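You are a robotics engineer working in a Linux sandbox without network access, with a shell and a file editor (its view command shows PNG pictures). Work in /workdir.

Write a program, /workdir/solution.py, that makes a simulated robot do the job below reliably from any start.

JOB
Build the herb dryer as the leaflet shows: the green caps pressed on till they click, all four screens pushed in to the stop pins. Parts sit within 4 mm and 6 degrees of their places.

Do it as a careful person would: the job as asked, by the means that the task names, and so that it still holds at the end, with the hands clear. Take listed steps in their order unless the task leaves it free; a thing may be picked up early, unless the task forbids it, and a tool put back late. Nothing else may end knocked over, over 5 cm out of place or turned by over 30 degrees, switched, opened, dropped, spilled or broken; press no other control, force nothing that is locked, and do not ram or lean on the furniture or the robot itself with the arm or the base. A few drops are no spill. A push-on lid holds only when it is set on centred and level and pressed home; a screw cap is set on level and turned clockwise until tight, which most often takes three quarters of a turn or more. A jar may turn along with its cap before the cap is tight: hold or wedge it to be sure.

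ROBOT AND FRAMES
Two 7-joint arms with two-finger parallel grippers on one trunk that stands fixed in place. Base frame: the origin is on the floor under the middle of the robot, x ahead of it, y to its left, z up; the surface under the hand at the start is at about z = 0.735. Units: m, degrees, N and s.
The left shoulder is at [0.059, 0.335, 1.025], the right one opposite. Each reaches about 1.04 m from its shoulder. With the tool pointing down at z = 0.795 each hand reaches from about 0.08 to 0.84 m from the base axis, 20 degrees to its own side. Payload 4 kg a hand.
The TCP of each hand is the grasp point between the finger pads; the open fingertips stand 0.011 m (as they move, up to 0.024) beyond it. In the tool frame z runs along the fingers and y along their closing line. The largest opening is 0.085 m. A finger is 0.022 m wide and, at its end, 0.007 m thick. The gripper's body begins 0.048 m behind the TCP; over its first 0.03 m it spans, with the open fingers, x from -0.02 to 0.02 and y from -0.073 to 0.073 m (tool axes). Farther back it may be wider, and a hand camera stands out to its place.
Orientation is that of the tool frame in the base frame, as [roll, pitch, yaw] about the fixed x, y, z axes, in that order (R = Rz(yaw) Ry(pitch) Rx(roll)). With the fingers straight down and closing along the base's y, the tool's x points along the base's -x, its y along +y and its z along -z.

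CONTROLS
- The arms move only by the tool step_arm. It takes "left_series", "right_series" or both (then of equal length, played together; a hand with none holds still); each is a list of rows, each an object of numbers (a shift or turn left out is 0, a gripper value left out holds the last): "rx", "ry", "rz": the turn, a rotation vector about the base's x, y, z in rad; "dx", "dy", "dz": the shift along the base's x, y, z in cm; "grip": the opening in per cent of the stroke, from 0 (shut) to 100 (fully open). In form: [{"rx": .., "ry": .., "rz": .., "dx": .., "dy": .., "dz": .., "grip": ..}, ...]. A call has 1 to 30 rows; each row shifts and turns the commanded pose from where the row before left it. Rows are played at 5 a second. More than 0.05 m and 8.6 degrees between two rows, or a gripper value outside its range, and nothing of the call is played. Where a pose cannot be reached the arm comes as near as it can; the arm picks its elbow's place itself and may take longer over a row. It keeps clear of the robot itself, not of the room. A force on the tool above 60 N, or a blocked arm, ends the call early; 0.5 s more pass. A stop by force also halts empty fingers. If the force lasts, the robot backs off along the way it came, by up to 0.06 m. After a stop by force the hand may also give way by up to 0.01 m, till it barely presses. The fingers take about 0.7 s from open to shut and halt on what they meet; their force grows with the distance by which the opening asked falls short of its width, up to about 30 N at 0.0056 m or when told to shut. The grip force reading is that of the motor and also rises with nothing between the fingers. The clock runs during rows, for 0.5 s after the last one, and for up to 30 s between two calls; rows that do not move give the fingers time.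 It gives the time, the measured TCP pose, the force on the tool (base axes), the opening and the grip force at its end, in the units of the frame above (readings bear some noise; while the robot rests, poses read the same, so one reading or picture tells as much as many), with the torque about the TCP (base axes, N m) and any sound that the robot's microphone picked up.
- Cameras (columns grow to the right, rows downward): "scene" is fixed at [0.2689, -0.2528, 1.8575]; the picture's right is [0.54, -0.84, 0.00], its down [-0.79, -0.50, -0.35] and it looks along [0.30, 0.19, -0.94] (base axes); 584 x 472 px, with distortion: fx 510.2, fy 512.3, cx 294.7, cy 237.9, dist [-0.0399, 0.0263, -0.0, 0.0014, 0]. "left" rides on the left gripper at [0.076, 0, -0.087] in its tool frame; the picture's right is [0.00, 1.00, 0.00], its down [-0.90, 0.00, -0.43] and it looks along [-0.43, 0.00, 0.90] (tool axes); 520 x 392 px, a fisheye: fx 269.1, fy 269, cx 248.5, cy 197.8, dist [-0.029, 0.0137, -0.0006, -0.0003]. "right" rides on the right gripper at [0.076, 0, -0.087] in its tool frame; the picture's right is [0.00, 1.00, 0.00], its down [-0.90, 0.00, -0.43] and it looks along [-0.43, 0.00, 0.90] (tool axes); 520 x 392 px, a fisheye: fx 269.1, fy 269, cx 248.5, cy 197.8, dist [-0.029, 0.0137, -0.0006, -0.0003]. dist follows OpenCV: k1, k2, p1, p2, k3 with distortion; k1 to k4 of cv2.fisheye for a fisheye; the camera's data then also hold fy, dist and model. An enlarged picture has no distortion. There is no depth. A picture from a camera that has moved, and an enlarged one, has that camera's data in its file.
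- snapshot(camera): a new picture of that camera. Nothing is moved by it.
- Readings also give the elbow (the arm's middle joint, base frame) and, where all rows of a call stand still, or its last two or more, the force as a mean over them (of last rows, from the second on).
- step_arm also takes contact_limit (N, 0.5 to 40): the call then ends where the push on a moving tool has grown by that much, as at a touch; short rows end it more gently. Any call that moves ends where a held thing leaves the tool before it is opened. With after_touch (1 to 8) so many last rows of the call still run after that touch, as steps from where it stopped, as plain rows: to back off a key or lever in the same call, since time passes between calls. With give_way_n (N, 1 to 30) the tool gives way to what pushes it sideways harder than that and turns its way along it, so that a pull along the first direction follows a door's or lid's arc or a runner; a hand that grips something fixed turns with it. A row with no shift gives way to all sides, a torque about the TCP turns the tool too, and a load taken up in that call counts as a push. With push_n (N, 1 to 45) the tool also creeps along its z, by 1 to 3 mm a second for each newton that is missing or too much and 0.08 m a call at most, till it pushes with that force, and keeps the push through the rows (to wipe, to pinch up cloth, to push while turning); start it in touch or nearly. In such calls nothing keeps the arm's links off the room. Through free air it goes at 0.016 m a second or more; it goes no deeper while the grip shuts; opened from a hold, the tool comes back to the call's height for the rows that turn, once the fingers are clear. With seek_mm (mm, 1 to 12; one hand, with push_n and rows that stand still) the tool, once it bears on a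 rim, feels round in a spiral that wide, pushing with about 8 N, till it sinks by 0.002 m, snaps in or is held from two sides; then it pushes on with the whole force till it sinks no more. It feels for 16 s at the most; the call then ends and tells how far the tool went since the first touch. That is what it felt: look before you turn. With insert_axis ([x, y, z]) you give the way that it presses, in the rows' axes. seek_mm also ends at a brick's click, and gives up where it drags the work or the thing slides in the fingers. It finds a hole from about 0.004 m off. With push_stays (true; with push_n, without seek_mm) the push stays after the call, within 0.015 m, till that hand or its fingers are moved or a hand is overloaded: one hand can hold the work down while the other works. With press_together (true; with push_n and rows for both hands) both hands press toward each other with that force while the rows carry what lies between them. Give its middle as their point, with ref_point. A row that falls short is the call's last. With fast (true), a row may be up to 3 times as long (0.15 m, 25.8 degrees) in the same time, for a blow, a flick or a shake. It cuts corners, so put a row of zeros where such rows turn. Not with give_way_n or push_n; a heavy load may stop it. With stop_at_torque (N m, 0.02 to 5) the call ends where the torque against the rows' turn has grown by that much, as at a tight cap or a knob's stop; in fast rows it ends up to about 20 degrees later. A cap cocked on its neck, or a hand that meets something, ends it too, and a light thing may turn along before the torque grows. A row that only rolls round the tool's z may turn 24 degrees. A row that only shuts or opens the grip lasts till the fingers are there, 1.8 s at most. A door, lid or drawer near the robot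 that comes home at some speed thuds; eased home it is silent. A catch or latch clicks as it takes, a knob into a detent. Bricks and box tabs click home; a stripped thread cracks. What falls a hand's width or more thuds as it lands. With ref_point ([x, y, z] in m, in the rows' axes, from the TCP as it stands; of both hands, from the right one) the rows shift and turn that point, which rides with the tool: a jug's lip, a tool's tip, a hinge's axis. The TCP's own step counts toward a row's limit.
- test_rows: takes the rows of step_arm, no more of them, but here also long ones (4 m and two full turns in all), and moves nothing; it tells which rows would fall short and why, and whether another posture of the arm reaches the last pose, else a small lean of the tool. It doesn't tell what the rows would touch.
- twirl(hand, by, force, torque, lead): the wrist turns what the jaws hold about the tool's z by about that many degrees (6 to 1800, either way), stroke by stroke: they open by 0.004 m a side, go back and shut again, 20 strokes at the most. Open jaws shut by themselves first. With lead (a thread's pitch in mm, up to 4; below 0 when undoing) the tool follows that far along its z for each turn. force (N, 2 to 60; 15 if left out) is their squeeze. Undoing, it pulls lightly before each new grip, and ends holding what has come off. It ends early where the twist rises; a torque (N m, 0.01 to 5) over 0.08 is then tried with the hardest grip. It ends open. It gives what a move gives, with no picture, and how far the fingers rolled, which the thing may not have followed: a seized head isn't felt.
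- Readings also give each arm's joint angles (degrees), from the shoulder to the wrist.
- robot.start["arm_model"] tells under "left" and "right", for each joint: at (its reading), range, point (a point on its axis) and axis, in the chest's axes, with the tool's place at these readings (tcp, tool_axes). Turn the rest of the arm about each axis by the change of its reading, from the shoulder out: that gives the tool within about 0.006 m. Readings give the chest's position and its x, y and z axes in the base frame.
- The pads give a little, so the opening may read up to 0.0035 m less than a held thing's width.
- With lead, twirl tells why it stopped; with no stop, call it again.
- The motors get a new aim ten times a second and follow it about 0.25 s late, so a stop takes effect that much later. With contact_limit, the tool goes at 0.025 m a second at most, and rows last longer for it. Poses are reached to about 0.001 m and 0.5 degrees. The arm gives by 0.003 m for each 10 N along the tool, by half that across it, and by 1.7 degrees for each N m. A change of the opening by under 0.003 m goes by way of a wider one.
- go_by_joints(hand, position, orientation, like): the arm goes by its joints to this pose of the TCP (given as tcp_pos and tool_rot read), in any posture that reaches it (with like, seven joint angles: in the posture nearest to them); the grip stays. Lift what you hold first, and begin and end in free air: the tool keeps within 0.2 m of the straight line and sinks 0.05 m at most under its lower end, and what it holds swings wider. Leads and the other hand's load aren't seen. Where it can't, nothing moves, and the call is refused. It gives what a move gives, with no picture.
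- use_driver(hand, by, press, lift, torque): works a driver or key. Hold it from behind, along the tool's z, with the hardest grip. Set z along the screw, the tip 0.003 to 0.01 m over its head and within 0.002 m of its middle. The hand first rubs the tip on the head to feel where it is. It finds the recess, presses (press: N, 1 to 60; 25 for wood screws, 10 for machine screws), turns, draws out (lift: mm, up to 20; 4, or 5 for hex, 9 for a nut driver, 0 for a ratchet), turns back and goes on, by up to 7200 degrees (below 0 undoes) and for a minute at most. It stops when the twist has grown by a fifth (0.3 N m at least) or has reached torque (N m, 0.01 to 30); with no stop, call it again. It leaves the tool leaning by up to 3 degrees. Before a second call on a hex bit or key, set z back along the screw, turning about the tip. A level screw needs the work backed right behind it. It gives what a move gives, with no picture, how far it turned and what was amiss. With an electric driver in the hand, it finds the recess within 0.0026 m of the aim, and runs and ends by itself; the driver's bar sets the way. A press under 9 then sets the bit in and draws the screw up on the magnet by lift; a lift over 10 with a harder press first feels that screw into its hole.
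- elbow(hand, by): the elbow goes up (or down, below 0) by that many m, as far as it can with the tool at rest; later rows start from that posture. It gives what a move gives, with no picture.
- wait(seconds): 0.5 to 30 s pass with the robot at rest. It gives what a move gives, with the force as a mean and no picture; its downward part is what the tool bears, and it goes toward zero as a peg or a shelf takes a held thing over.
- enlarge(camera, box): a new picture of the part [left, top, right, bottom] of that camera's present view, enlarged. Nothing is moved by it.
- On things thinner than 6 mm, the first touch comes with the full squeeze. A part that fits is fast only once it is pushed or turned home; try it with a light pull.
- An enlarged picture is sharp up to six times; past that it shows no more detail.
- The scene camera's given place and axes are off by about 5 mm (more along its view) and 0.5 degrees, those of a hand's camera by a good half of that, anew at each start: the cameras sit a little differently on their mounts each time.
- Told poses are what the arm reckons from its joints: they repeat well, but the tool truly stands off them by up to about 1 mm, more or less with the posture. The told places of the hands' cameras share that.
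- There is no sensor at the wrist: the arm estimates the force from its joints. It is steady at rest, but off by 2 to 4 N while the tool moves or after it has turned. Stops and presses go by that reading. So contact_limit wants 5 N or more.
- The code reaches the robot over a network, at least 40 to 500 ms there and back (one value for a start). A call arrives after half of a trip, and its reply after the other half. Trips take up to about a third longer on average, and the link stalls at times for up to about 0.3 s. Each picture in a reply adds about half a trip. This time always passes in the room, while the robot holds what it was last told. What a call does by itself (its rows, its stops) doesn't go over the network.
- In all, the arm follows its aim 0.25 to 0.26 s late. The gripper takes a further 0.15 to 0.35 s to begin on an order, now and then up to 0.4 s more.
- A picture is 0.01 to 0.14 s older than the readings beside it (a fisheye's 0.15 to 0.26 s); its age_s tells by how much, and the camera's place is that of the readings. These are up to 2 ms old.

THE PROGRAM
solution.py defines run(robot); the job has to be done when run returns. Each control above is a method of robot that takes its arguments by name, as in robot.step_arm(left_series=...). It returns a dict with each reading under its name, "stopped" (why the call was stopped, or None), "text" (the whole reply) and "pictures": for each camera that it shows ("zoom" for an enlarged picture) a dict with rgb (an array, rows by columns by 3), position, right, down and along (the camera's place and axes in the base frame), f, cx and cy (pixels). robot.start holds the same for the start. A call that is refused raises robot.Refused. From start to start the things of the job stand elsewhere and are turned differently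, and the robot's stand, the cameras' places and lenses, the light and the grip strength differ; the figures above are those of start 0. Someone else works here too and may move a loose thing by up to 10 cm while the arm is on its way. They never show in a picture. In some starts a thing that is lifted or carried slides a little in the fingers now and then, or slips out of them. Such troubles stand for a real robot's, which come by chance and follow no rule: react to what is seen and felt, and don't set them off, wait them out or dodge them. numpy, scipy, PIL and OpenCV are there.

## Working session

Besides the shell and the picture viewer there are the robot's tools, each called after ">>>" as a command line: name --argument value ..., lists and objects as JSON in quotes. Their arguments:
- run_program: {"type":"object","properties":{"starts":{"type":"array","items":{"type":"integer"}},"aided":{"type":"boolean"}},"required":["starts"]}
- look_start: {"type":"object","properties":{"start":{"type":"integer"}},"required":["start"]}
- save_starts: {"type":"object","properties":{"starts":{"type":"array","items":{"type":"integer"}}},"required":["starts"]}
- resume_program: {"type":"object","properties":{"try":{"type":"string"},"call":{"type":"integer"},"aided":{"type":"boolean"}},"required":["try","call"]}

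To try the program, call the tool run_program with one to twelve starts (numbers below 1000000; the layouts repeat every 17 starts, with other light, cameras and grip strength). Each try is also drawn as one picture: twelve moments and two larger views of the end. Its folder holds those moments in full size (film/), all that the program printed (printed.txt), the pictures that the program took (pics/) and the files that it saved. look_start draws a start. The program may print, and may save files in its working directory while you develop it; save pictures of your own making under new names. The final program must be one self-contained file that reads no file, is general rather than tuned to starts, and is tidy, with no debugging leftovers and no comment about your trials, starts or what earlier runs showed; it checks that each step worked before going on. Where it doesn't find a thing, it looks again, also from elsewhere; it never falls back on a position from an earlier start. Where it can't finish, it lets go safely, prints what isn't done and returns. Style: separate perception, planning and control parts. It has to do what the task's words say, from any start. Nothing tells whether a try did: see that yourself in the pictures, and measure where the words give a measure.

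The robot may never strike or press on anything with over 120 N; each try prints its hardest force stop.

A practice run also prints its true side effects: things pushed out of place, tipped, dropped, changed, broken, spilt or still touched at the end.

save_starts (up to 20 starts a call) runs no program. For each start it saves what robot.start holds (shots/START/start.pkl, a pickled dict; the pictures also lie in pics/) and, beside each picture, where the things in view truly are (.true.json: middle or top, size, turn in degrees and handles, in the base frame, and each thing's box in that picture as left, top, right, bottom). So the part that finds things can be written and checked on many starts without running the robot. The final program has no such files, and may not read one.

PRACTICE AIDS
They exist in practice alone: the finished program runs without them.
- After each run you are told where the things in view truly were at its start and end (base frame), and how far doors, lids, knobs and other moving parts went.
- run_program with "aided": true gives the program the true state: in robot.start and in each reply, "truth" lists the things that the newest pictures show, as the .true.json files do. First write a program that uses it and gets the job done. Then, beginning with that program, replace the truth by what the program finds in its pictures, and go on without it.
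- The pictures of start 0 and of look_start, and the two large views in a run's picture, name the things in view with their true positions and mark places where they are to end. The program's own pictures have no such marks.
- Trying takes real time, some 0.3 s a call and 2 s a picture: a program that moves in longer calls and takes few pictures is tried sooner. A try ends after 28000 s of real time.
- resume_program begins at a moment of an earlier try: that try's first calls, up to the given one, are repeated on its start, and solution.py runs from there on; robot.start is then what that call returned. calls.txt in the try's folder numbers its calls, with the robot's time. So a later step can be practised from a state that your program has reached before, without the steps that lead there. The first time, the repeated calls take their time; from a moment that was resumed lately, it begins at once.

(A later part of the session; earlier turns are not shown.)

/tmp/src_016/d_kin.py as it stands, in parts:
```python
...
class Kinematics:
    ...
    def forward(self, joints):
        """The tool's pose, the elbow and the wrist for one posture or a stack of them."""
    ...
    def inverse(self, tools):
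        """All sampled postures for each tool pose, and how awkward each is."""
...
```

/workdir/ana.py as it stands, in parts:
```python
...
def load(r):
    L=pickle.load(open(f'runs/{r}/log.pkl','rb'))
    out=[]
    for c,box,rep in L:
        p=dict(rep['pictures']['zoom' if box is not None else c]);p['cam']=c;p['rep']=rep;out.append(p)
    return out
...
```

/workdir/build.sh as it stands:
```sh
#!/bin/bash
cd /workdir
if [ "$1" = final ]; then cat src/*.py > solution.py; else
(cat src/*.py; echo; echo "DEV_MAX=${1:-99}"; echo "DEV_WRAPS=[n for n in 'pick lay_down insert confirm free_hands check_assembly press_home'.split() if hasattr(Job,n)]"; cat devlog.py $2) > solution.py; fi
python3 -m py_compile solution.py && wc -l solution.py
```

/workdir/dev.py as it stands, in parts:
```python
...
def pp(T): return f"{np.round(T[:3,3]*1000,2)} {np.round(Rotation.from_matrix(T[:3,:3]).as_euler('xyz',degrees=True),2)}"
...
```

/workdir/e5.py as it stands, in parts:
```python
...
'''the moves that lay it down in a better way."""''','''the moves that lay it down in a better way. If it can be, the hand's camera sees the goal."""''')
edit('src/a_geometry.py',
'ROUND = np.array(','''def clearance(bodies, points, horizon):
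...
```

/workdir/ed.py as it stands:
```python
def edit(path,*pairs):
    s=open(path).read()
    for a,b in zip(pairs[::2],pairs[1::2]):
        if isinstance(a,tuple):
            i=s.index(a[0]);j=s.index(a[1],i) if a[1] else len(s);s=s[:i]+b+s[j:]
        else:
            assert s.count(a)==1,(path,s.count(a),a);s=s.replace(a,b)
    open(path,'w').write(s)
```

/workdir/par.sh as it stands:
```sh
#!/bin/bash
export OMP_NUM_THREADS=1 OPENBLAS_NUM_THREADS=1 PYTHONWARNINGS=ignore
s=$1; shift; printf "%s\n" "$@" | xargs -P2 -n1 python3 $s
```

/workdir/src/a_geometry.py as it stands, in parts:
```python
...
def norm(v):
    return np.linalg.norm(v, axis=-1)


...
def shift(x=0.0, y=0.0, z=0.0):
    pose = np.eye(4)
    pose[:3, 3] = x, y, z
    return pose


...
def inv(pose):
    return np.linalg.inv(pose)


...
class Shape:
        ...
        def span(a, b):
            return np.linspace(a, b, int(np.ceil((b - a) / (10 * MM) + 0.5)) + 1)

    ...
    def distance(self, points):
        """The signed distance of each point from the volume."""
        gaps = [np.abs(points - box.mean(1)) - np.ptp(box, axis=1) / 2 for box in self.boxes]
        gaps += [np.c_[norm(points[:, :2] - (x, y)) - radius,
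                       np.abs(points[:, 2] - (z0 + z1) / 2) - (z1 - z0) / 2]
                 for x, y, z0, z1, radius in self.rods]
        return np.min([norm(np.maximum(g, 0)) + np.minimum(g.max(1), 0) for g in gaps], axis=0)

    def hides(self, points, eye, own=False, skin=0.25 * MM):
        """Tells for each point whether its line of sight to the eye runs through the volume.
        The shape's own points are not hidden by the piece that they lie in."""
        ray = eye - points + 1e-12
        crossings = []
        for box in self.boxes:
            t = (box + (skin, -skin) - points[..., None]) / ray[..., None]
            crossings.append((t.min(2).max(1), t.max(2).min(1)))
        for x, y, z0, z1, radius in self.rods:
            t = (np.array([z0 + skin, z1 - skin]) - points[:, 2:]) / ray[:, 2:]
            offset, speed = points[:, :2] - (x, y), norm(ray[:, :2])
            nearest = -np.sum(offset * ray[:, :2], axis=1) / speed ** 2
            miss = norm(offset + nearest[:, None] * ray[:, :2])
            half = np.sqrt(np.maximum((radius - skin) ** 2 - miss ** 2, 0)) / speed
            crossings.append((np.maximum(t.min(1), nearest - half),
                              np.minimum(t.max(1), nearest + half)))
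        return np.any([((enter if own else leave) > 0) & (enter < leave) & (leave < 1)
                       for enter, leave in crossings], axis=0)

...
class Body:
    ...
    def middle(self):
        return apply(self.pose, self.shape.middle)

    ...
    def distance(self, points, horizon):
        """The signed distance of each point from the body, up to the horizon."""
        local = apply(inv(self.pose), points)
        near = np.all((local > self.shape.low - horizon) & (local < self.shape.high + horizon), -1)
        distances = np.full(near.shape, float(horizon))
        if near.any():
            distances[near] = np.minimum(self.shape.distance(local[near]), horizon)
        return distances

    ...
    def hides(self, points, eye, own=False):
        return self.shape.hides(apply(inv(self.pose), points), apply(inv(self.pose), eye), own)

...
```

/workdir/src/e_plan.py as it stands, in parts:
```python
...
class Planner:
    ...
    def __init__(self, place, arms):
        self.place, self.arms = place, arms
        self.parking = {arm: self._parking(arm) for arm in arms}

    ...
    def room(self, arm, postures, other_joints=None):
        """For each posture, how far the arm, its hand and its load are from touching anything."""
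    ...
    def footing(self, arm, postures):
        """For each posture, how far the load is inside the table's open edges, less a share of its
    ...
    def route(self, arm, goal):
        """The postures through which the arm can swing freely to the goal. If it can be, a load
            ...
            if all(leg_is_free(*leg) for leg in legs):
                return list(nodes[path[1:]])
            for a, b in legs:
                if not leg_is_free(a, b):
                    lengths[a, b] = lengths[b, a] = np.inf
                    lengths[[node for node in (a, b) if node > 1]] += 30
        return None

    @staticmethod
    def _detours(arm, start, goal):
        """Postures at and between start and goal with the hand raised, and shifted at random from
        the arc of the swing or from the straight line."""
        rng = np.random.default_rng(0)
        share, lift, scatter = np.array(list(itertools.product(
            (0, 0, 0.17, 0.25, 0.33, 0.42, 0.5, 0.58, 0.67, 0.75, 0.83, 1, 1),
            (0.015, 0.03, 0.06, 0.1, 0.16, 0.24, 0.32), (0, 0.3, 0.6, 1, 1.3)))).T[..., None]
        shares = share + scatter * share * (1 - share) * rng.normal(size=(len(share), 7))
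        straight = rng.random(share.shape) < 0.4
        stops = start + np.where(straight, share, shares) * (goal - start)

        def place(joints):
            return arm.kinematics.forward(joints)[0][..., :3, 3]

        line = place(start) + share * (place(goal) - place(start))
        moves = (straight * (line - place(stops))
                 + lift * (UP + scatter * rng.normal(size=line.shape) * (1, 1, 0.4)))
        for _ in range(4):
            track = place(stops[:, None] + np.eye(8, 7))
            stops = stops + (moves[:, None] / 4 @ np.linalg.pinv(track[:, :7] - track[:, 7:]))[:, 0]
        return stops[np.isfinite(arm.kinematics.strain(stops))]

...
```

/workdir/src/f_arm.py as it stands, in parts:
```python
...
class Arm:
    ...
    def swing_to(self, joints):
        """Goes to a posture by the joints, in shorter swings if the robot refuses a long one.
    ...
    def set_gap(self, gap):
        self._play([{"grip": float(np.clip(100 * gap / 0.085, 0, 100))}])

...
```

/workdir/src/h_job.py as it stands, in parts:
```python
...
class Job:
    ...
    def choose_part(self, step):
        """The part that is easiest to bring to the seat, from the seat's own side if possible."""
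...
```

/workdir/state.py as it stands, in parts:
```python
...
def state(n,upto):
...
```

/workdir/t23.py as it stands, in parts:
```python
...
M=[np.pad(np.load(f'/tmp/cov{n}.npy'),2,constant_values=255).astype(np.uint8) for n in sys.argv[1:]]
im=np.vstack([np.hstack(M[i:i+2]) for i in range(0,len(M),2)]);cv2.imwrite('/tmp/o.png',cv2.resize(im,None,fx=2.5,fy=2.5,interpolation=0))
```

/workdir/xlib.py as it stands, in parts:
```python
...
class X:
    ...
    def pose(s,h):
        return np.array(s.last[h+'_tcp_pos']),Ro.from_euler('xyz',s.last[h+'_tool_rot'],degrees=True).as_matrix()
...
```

```bash
cd /workdir; python3 - <<'E'
from ed import edit
edit('src/a_geometry.py',
('        gaps = [np.abs(points - box.mean(1))','    def hides(self, points, eye, own=False, skin'),
'''        at = np.ascontiguousarray(points.T)
        gaps = [np.maximum(box[:, :1] - at, at - box[:, 1:]) for box in self.boxes]
        gaps += [np.array([np.hypot(at[0] - x, at[1] - y) - radius,
                           np.maximum(z0 - at[2], at[2] - z1)])
                 for x, y, z0, z1, radius in self.rods]
        return np.min([np.sqrt((np.maximum(gap, 0) ** 2).sum(0)) + np.minimum(gap.max(0), 0)
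                       for gap in gaps], axis=0)

''',
'''        near = np.all((local > self.shape.low - horizon) & (local < self.shape.high + horizon), -1)
''','''        inside = (local > self.shape.low - horizon) & (local < self.shape.high + horizon)
        near = inside[..., 0] & inside[..., 1] & inside[..., 2]
''')
E
cat dev.py | head -30; OMP_NUM_THREADS=1 python3 t27.py 1 p 2>&1 | cut -c1-150 | head -50
```

```text
import glob,time
from ana import *
for f in sorted(glob.glob('/workdir/src/*.py')): exec(compile(open(f).read(),f,'exec'))
def told(p):
    T=np.eye(4);T[:3,:3]=Rotation.from_matrix(np.array([p['right'],p['down'],p['along']]).T).as_matrix();T[:3,3]=p['position'];return T
FAR=Body(CAP,shift(9,9,9))
def draw(view,bodies,others=(),s=2,gamma=0.7,text=''):
    im=(255*(view.rgb[...,::-1]/255)**gamma).astype(np.uint8);im=cv2.resize(im,None,fx=s,fy=s,interpolation=cv2.INTER_CUBIC)
    for b in bodies:
        pr=EdgeProbes(b,[view],[o for o in others if o is not b],0.001)
        if not len(pr.points): continue
        o,st=pr.nearest_edges();ok=(st>0.3)&(np.abs(o)<2.5*np.hypot(0.4*pr.pixel,0.00012))
        for u,k in zip((view.project(pr.points)+0.5)*s-0.5,ok): cv2.circle(im,tuple(int(round(a*16)) for a in u),16,(0,255,0) if k else (0,0,255),-1,cv2.LINE_AA,4)
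    cv2.putText(im,text,(5,25),0,0.7,(0,255,255),2)
    return im
def pp(T): return f"{np.round(T[:3,3]*1000,2)} {np.round(Rotation.from_matrix(T[:3,:3]).as_euler('xyz',degrees=True),2)}"
import json
def truth_bodies(things):
    out=[]
    for t in things:
        c=np.array(t['centre']);P=shift(*c)@turn('z',t['yaw']+90);n=t['name']
        if n=='dryer base': b=Body(BASE,P@shift(0,0,0.013))
        elif n=='gauze screen': b=Body(SCREEN,P@shift(0.012,0,-0.008))
        elif n=='top rail': b=Body(RAIL,P@turn('y',-t['tilt']))
        elif n=='green cap': b=Body(CAP,P@turn('y',t['tilt']))
        elif n=='stop pin': b=Body(PIN,P@shift(0,0,-0.0955))
        elif n=='side frame': b=Body(FRAME,P@turn('z',180)@shift(0,-0.0067,-0.093)@turn('x',-1.28))
        else: continue
        b.tilt=t['tilt'];out.append(b)
    return out
         6729783 function calls (6727707 primitive calls) in 31.479 seconds

   Ordered by: cumulative time
   List reduced from 258 to 18 due to restriction <18>

   ncalls  tottime  percall  cumtime  percall filename:lineno(function)
        1    0.000    0.000   31.479   31.479 /workdir/src/e_plan.py:230(route)
        3    0.241    0.080   31.479   10.493 /workdir/src/e_plan.py:240(_route)
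     2136    0.067    0.000   28.554    0.013 /workdir/src/e_plan.py:211(room)
     1242    0.008    0.000   26.528    0.021 /workdir/src/e_plan.py:260(<lambda>)
     1242    0.110    0.000   26.521    0.021 /workdir/src/e_plan.py:245(is_free)
 2095/985    0.008    0.000   26.398    0.027 {built-in method builtins.all}
     3372    0.028    0.000   25.160    0.007 /workdir/src/e_plan.py:254(<genexpr>)
     6408    0.420    0.000   24.536    0.004 /workdir/src/a_geometry.py:269(clearance)
     2425    0.007    0.000   23.921    0.010 /workdir/src/e_plan.py:269(<genexpr>)
    36371    7.159    0.000   20.934    0.001 /workdir/src/a_geometry.py:220(distance)
     2136    0.126    0.000    6.916    0.003 /workdir/src/e_plan.py:197(arm_room)
   147799    6.259    0.000    6.702    0.000 /workdir/src/a_geometry.py:54(apply)
    26685    4.585    0.000    6.675    0.000 /workdir/src/a_geometry.py:166(distance)
     6408    0.552    0.000    3.130    0.000 /workdir/src/a_geometry.py:260(bodies_near)
     8923    0.598    0.000    2.677    0.000 /workdir/src/d_kin.py:45(forward)
   655432    2.404    0.000    2.404    0.000 {method 'reduce' of 'numpy.ufunc' objects}
    71384    0.199    0.000    1.979    0.000 /workdir/src/d_kin.py:48(<genexpr>)
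    62461    1.129    0.000    1.780    0.000 /workdir/src/d_kin.py:7(rotations)
```

```bash
cd /workdir; time timeout 560 ./par.sh fake.py 3 10 2>&1 | cut -c1-1500
```

```text
10 clock 1535 pics 291 swings 335 cpu 226 fra:r1>0,26,c4|81 fra:l1>0,26,c4|81 rai:r0>0,17,c5|67 rai:r0>0,17,c8|78 cap:r0>0,11,c6|82 cap:l15v>15v,12,c7|81 cap:r0>0,12,c6|34 cap:l0>0,12,c6|71h0.5 pin:r15v>15v,9,c9|73 pin:l30v>30v,8,c10|67 scr:l30v>30v,18,c9 [foot -1] [route 3 43s]|79 scr:r15^>15^,17,c9 [foot 3] [route 3 26s]|85h0.5 scr:r15^>15^,18,c8|70 scr:l30^>30^,18,c11|72 The herb dryer is built.
3 clock 1796 pics 302 swings 390 cpu 346 fra:r15v>15v,29,c4|100 fra:l1>0,26,c5|79 rai:r15v>15v,17,c6|52 rai:r15v>15v,17,c5|52 cap:r0>0,11,c7|34 cap:l15v>15v,12,c8|82 cap:r0>0,12,c6|34 cap:l15v>15v,12,c8|95 pin:r15v>15v,9,c9|70 pin:l15v>15v,9,c10(14s)|64 scr:l30v>30v,18,c12 
  ROUTE left load screen room [0.0355 0.0095] armroom [0.06   0.0554] [[30.0, 31.0, -17.0, 135.0, 105.0, 30.0, 36.0], [71.0, 41.0, -16.0, 111.0, 63.0, 46.0, 45.0]] ['[426.13 131.   818.1 ] [-180.   30. -180.]', '[269.13 -84.01 808.6 ] [180.  30. 180.]']
 screen 1: the left arm has no free path scr:l30v>30v,18,c12 [foot 4] [route 3 27s]|79 scr:r15^>15^,17,c11|85h0.5 scr:r0>0,18,c7*(23s) scr:l30v>30v,18,c7 [foot 3] [route 2 20s]|79 scr:l30^>30^,18,c9 [foot 3] [route 4 36s]|81 The herb dryer is built.
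real	5m46.922s
user	8m47.326s
sys	0m13.767s
```

```bash
cd /workdir; cat state.py; cat > t28.py <<'E'
from state import *
job=state(3,10);st=job.steps[10];P=job.planner
for a in job.arms: a.swing_to(P.parking[a])
part=job.choose_part(st)
h,q0,q1,gp,w=pickle.load(open('/tmp/mv3_10.pkl','rb'))
print(h,q0.round(),q1.round(),pp(part.pose))
arm=job.arms[h];arm.set_gap(w);arm.swing_to(q0);part.pose=arm.pose@inv(gp);arm.load=part
print([ (b.shape.name,(b.middle*1000).round()) for b in job.place.loose])
o=[arm.other.joints]
for q in (q0,q1): print(pp(arm.kinematics.forward(q)[0]),P.room(arm,q[None],o))
stops=P._detours(arm,q0,q1);r=P.room(arm,stops,o);T=arm.kinematics.forward(stops)[0];E=arm.kinematics.forward(q1)[0]
d=T[:,:3,3]-E[:3,3]
print(len(stops),(r>0.015).sum())
for i in np.argsort(norm(d))[:40]: print((d[i]*1000).round(),round(r[i]*1000),(stops[i]-q1).round())
E
OMP_NUM_THREADS=1 python3 t28.py
```

```text
from fake import *
def state(n,upto):
    Bs=truth(n);robot=Fake(n);job=Job(robot);job.set_base(Bs[0].pose);w=job.place
    try: w.leaflet=Body(LEAFLET,pickle.load(open(f'/tmp/leaf{n}.pkl','rb')))
    except Exception: pass
    w.loose=Bs[1:];job.steps=assembly_steps(w.base)
    for st in job.steps[:upto]:
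        p=job.choose_part(st);p.pose=st.seat();w.loose.remove(p);w.fitted.append(p);st.part=p
    return job
0 [71. 64. -0. 49. 33. 61. 94.] [ 82.  39.  -0. 111.  54.  38.  53.] [ 500. -299.  744.] [0. 0. 0.]
[('screen', array([ 334., -299.,  752.])), ('screen', array([334., 131., 752.])), ('screen', array([ 488., -299.,  797.])), ('screen', array([488., 131., 752.]))]
[ 426.13 -299.01  818.1 ] [180.  30. 180.] [0.0355]
[269.13 -84.01 808.6 ] [180.  30. 180.] [0.0095]
443 188
[-7.  1. 11.] 21 [ 1. -2. -0.  1. -0.  1.  0.]
[-0.  0. 15.] 18 [ 0. -2.  0.  0. -0.  1.  0.]
[-0.  0. 15.] 18 [ 0. -2.  0.  0. -0.  1.  0.]
[-1. -2. 15.] 19 [ 0. -2. -0.  0. -0.  1.  0.]
[ 1. 13. 11.] 18 [ 0. -2.  0.  2. -0.  1.  0.]
[ 2. -7. 18.] 16 [ 0. -2.  0. -0.  0.  1.  0.]
[ 3. -4. 20.] 14 [ 0. -2.  0.  0.  0.  1.  0.]
[18. -5. 10.] 1 [-1. -0.  1. -1.  1.  0.  0.]
[-0.  0. 30.] 18 [ 1. -4.  0.  1. -0.  2.  0.]
[-0.  0. 30.] 18 [ 1. -4.  0.  1. -0.  2.  0.]
[-10.  27.   8.] 18 [ 1. -2. -0.  3. -1.  2.  0.]
[10.  4. 32.] 23 [ -1.   3.  -1. -15. -17.  20.  -7.]
[-11.   6.  32.] 28 [ 2. -5. -1.  2. -1.  2.  0.]
[  6. -17.  29.] 11 [ 0. -3.  0. -1.  0.  1.  0.]
[-15. -17.  29.] 34 [ 2. -4. -1.  0. -0.  1.  0.]
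[-1. -4. 38.] 19 [ 1. -5.  0.  1. -0.  2.  0.]
[ 25. -25.  18.] -3 [-1.  1.  0. -8. -4.  6.  7.]
[ 12. -29.  26.] 5 [ -0.   1.  -1. -10.  -7.  10.  10.]
[ 4. -4. 45.] 12 [ 1. -6.  0.  1. -0.  2.  0.]
[-14.  -6. -45.] -19 [ 1.  7. -0. -6. -7.  2. 14.]
[ 27. -36.  16.] -2 [-1.  2.  0. -9. -4.  5.  7.]
[ 34. -14.  32.] -4 [-1. -2.  2. -2.  1.  1.  0.]
[ 18. -48.   7.] -1 [ -1.   3.  -0. -10.  -4.   4.   7.]
[  0.  37. -38.] -24 [ -3.   7.   1.  -9. -18.   9.  21.]
[ 23. -44.  19.] -1 [-1.  2. -0. -9. -4.  5.  7.]
[ 52.  -5. -10.] -7 [ -4.   9.   0. -17. -11.  16.   9.]
[ 35. -37.  18.] -2 [-2.  2.  1. -9. -4.  5.  7.]
[ -2. -47.  27.] 20 [ 1.  0. -1. -8. -5.  6.  7.]
[15. -0. 52.] 2 [ 0. -6.  1.  1.  0.  3.  0.]
[ 27. -36.  31.] -2 [-1.  0.  0. -9. -4.  6.  7.]
[ 43. -21.  28.] -4 [-2.  1.  1. -8. -4.  7.  7.]
[15. 53. 17.] 3 [-0. -3.  1.  4. -1.  3.  0.]
[-14.  54.  19.] 20 [ -2.   2.  -5.  -7. -13.  20.   3.]
[-0.  1. 60.] 17 [ 1. -8.  0.  2. -0.  3.  0.]
[-0.  1. 60.] 17 [ 1. -8.  0.  2. -0.  3.  0.]
[ 52. -24. -18.] -13 [ -4.  10.   1. -19. -13.  14.  15.]
[-11.  46.  44.] 29 [ 2. -8. -0.  6. -2.  5.  0.]
[ 53.  23. -32.] -13 [ -4.  10.   0. -11.  -6.  12.  13.]
[ 2. 56. 37.] 15 [ 1. -6.  1.  6. -2.  5.  0.]
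[ 54. -16.  39.] -4 [-2. -2.  3. -3.  2.  1.  0.]
```

```bash
cd /workdir; cat > t28.py <<'E'
from state import *
import dev
job=state(3,10);st=job.steps[10];P=job.planner
for a in job.arms: a.swing_to(P.parking[a])
part=[b for b in job.place.loose if norm(b.middle[:2]-(.488,.131))<.02][0]
h,q0,q1,gp,w=pickle.load(open('/tmp/mv3_10.pkl','rb'))
arm=job.arms[0];K=arm.kinematics
def snap(q,T):
    j,c=K.inverse(T[None]);return j[0,norm(j[0]-q).argmin()]
q1=snap(np.array([71.0, 41.0, -16.0, 111.0, 63.0, 46.0, 45.0]),K.forward(q1)[0]);q0=snap(np.array([30.0, 31.0, -17.0, 135.0, 105.0, 30.0, 36.0]),shift(y=.43)@K.forward(q0)[0])
arm.set_gap(w);arm.swing_to(q0);part.pose=arm.pose@inv(gp);arm.load=part
o=[arm.other.joints]
for q in (q0,q1): print(pp(arm.kinematics.forward(q)[0]),P.room(arm,q[None],o))
n=[0];real=dev.dijkstra
def dj(*a,**k): n[0]+=1;return real(*a,**k)
dev.dijkstra=dj
t=time.time()
try: r=P.route(arm,q1)
except Setback: r=None
print(n,time.time()-t)
if r:
    for q in r: print(pp(K.forward(q)[0]),P.room(arm,q[None],o),P.footing(arm,q[None]))
else:
    stops=P._detours(arm,q0,q1);r=P.room(arm,stops,o);T=arm.kinematics.forward(stops)[0]
    print(len(stops),(r>0.015).sum())
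    import matplotlib;matplotlib.use('Agg');import matplotlib.pyplot as pl
    f,a=pl.subplots(1,2,figsize=(12,6));p=T[:,:3,3];ok=r>0.015
    a[0].scatter(p[~ok,1],p[~ok,0],c='r',s=5);a[0].scatter(p[ok,1],p[ok,0],c=p[ok,2]);a[1].scatter(p[~ok,1],p[~ok,2],c='r',s=5);a[1].scatter(p[ok,1],p[ok,2],c=p[ok,0]);f.savefig('/tmp/o.png')
E
OMP_NUM_THREADS=1 python3 t28.py
```

```text
[426.14 130.98 818.1 ] [-180.   30. -180.] [0.0355]
[269.13 -84.03 808.6 ] [180.  30. 180.] [0.0095]
[1898] 49.965527057647705
383 149Traceback (most recent call last):
  File "/workdir/t28.py", line 26, in <module>
    import matplotlib;matplotlib.use('Agg');import matplotlib.pyplot as pl
    ^^^^^^^^^^^^^^^^^
ModuleNotFoundError: No module named 'matplotlib'
```

```bash
cd /workdir; python3 - <<'E'
from ed import edit
edit('src/e_plan.py',
'''    @staticmethod
    def _detours(arm, start, goal):
        """Postures at and between start and goal with the hand raised, and shifted at random from
        the arc of the swing or from the straight line."""
        rng = np.random.default_rng(0)
''','''    def _detours(self, arm, start, goal):
        """Postures at and between start and goal with the hand raised, and shifted at random from
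        the arc of the swing or from a place in the box that the two span."""
        rng = self.rng
''',
'''        line = place(start) + share * (place(goal) - place(start))
''','''        in_box = np.clip(share + 0.6 * scatter * rng.normal(size=(len(share), 3)), -0.1, 1.1)
        line = place(start) + in_box * (place(goal) - place(start))
''',
'''        self.place, self.arms = place, arms
''','''        self.place, self.arms, self.rng = place, arms, np.random.default_rng(0)
''',
'rng.random(share.shape) < 0.4','rng.random(share.shape) < 0.5')
E
OMP_NUM_THREADS=1 python3 t28.py; ./par.sh t27.py 0 1
```

```text
[426.14 130.98 818.1 ] [-180.   30. -180.] [0.0355]
[269.13 -84.03 808.6 ] [180.  30. 180.] [0.0095]
[1397] 34.64852738380432
[232.63 188.06 845.79] [147.38  30.68 169.11] [0.0202] [0.0446]
[265.28 -60.51 840.14] [ 179.4    32.22 -179.91] [0.0212] [0.081]
[269.13 -84.03 808.6 ] [180.  30. 180.] [0.0095] [0.0943]
8 right cap of the front rail 3 foot 15 7 9 z1.04 7s room [31. 50. 50. 36. 45. 34.]
3 screen 2 3 foot 25 7 8 z0.88 22s room [36. 40. 39. 21. 29. 23.]
0 right cap of the rear rail 2 foot 2 2 23 z1.03 2s room [43. 41. 50. 50.]
3 screen 1 3 foot 25 5 9 z1.17 32s room [36. 50. 50. 44. 20. 15.]
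3 screen 4 3 foot 9 5 7 z0.92 5s room [36. 38. 30. 25. 27. 22.]
8 screen 4 3 foot 9 5 6 z0.92 1s room [36. 44. 50. 33. 37. 32.]
9 left cap of the front rail 2 foot 7 7 13 z1.06 2s room [29. 50. 50. 50.]
5 screen 1 2 foot 25 4 9 z0.88 23s room [36. 50. 50. 24.]
2 screen 3 3 foot 28 2 8 z0.93 34s room [24. 40. 32. 50. 46. 32.]
10 screen 3 3 foot 9 6 8 z0.88 3s room [36. 41. 34. 26. 28. 22.]
16 right stop pin 2 foot 9 9 21 z1.20 2s room [24. 50. 50. 47.]
12 left cap of the rear rail 2 foot 1 1 23 z1.04 1s room [37. 50. 50. 50.]
```

```bash
cd /workdir; ./build.sh 5; cp -r src /tmp/src_018
```

```text
2472 solution.py
```

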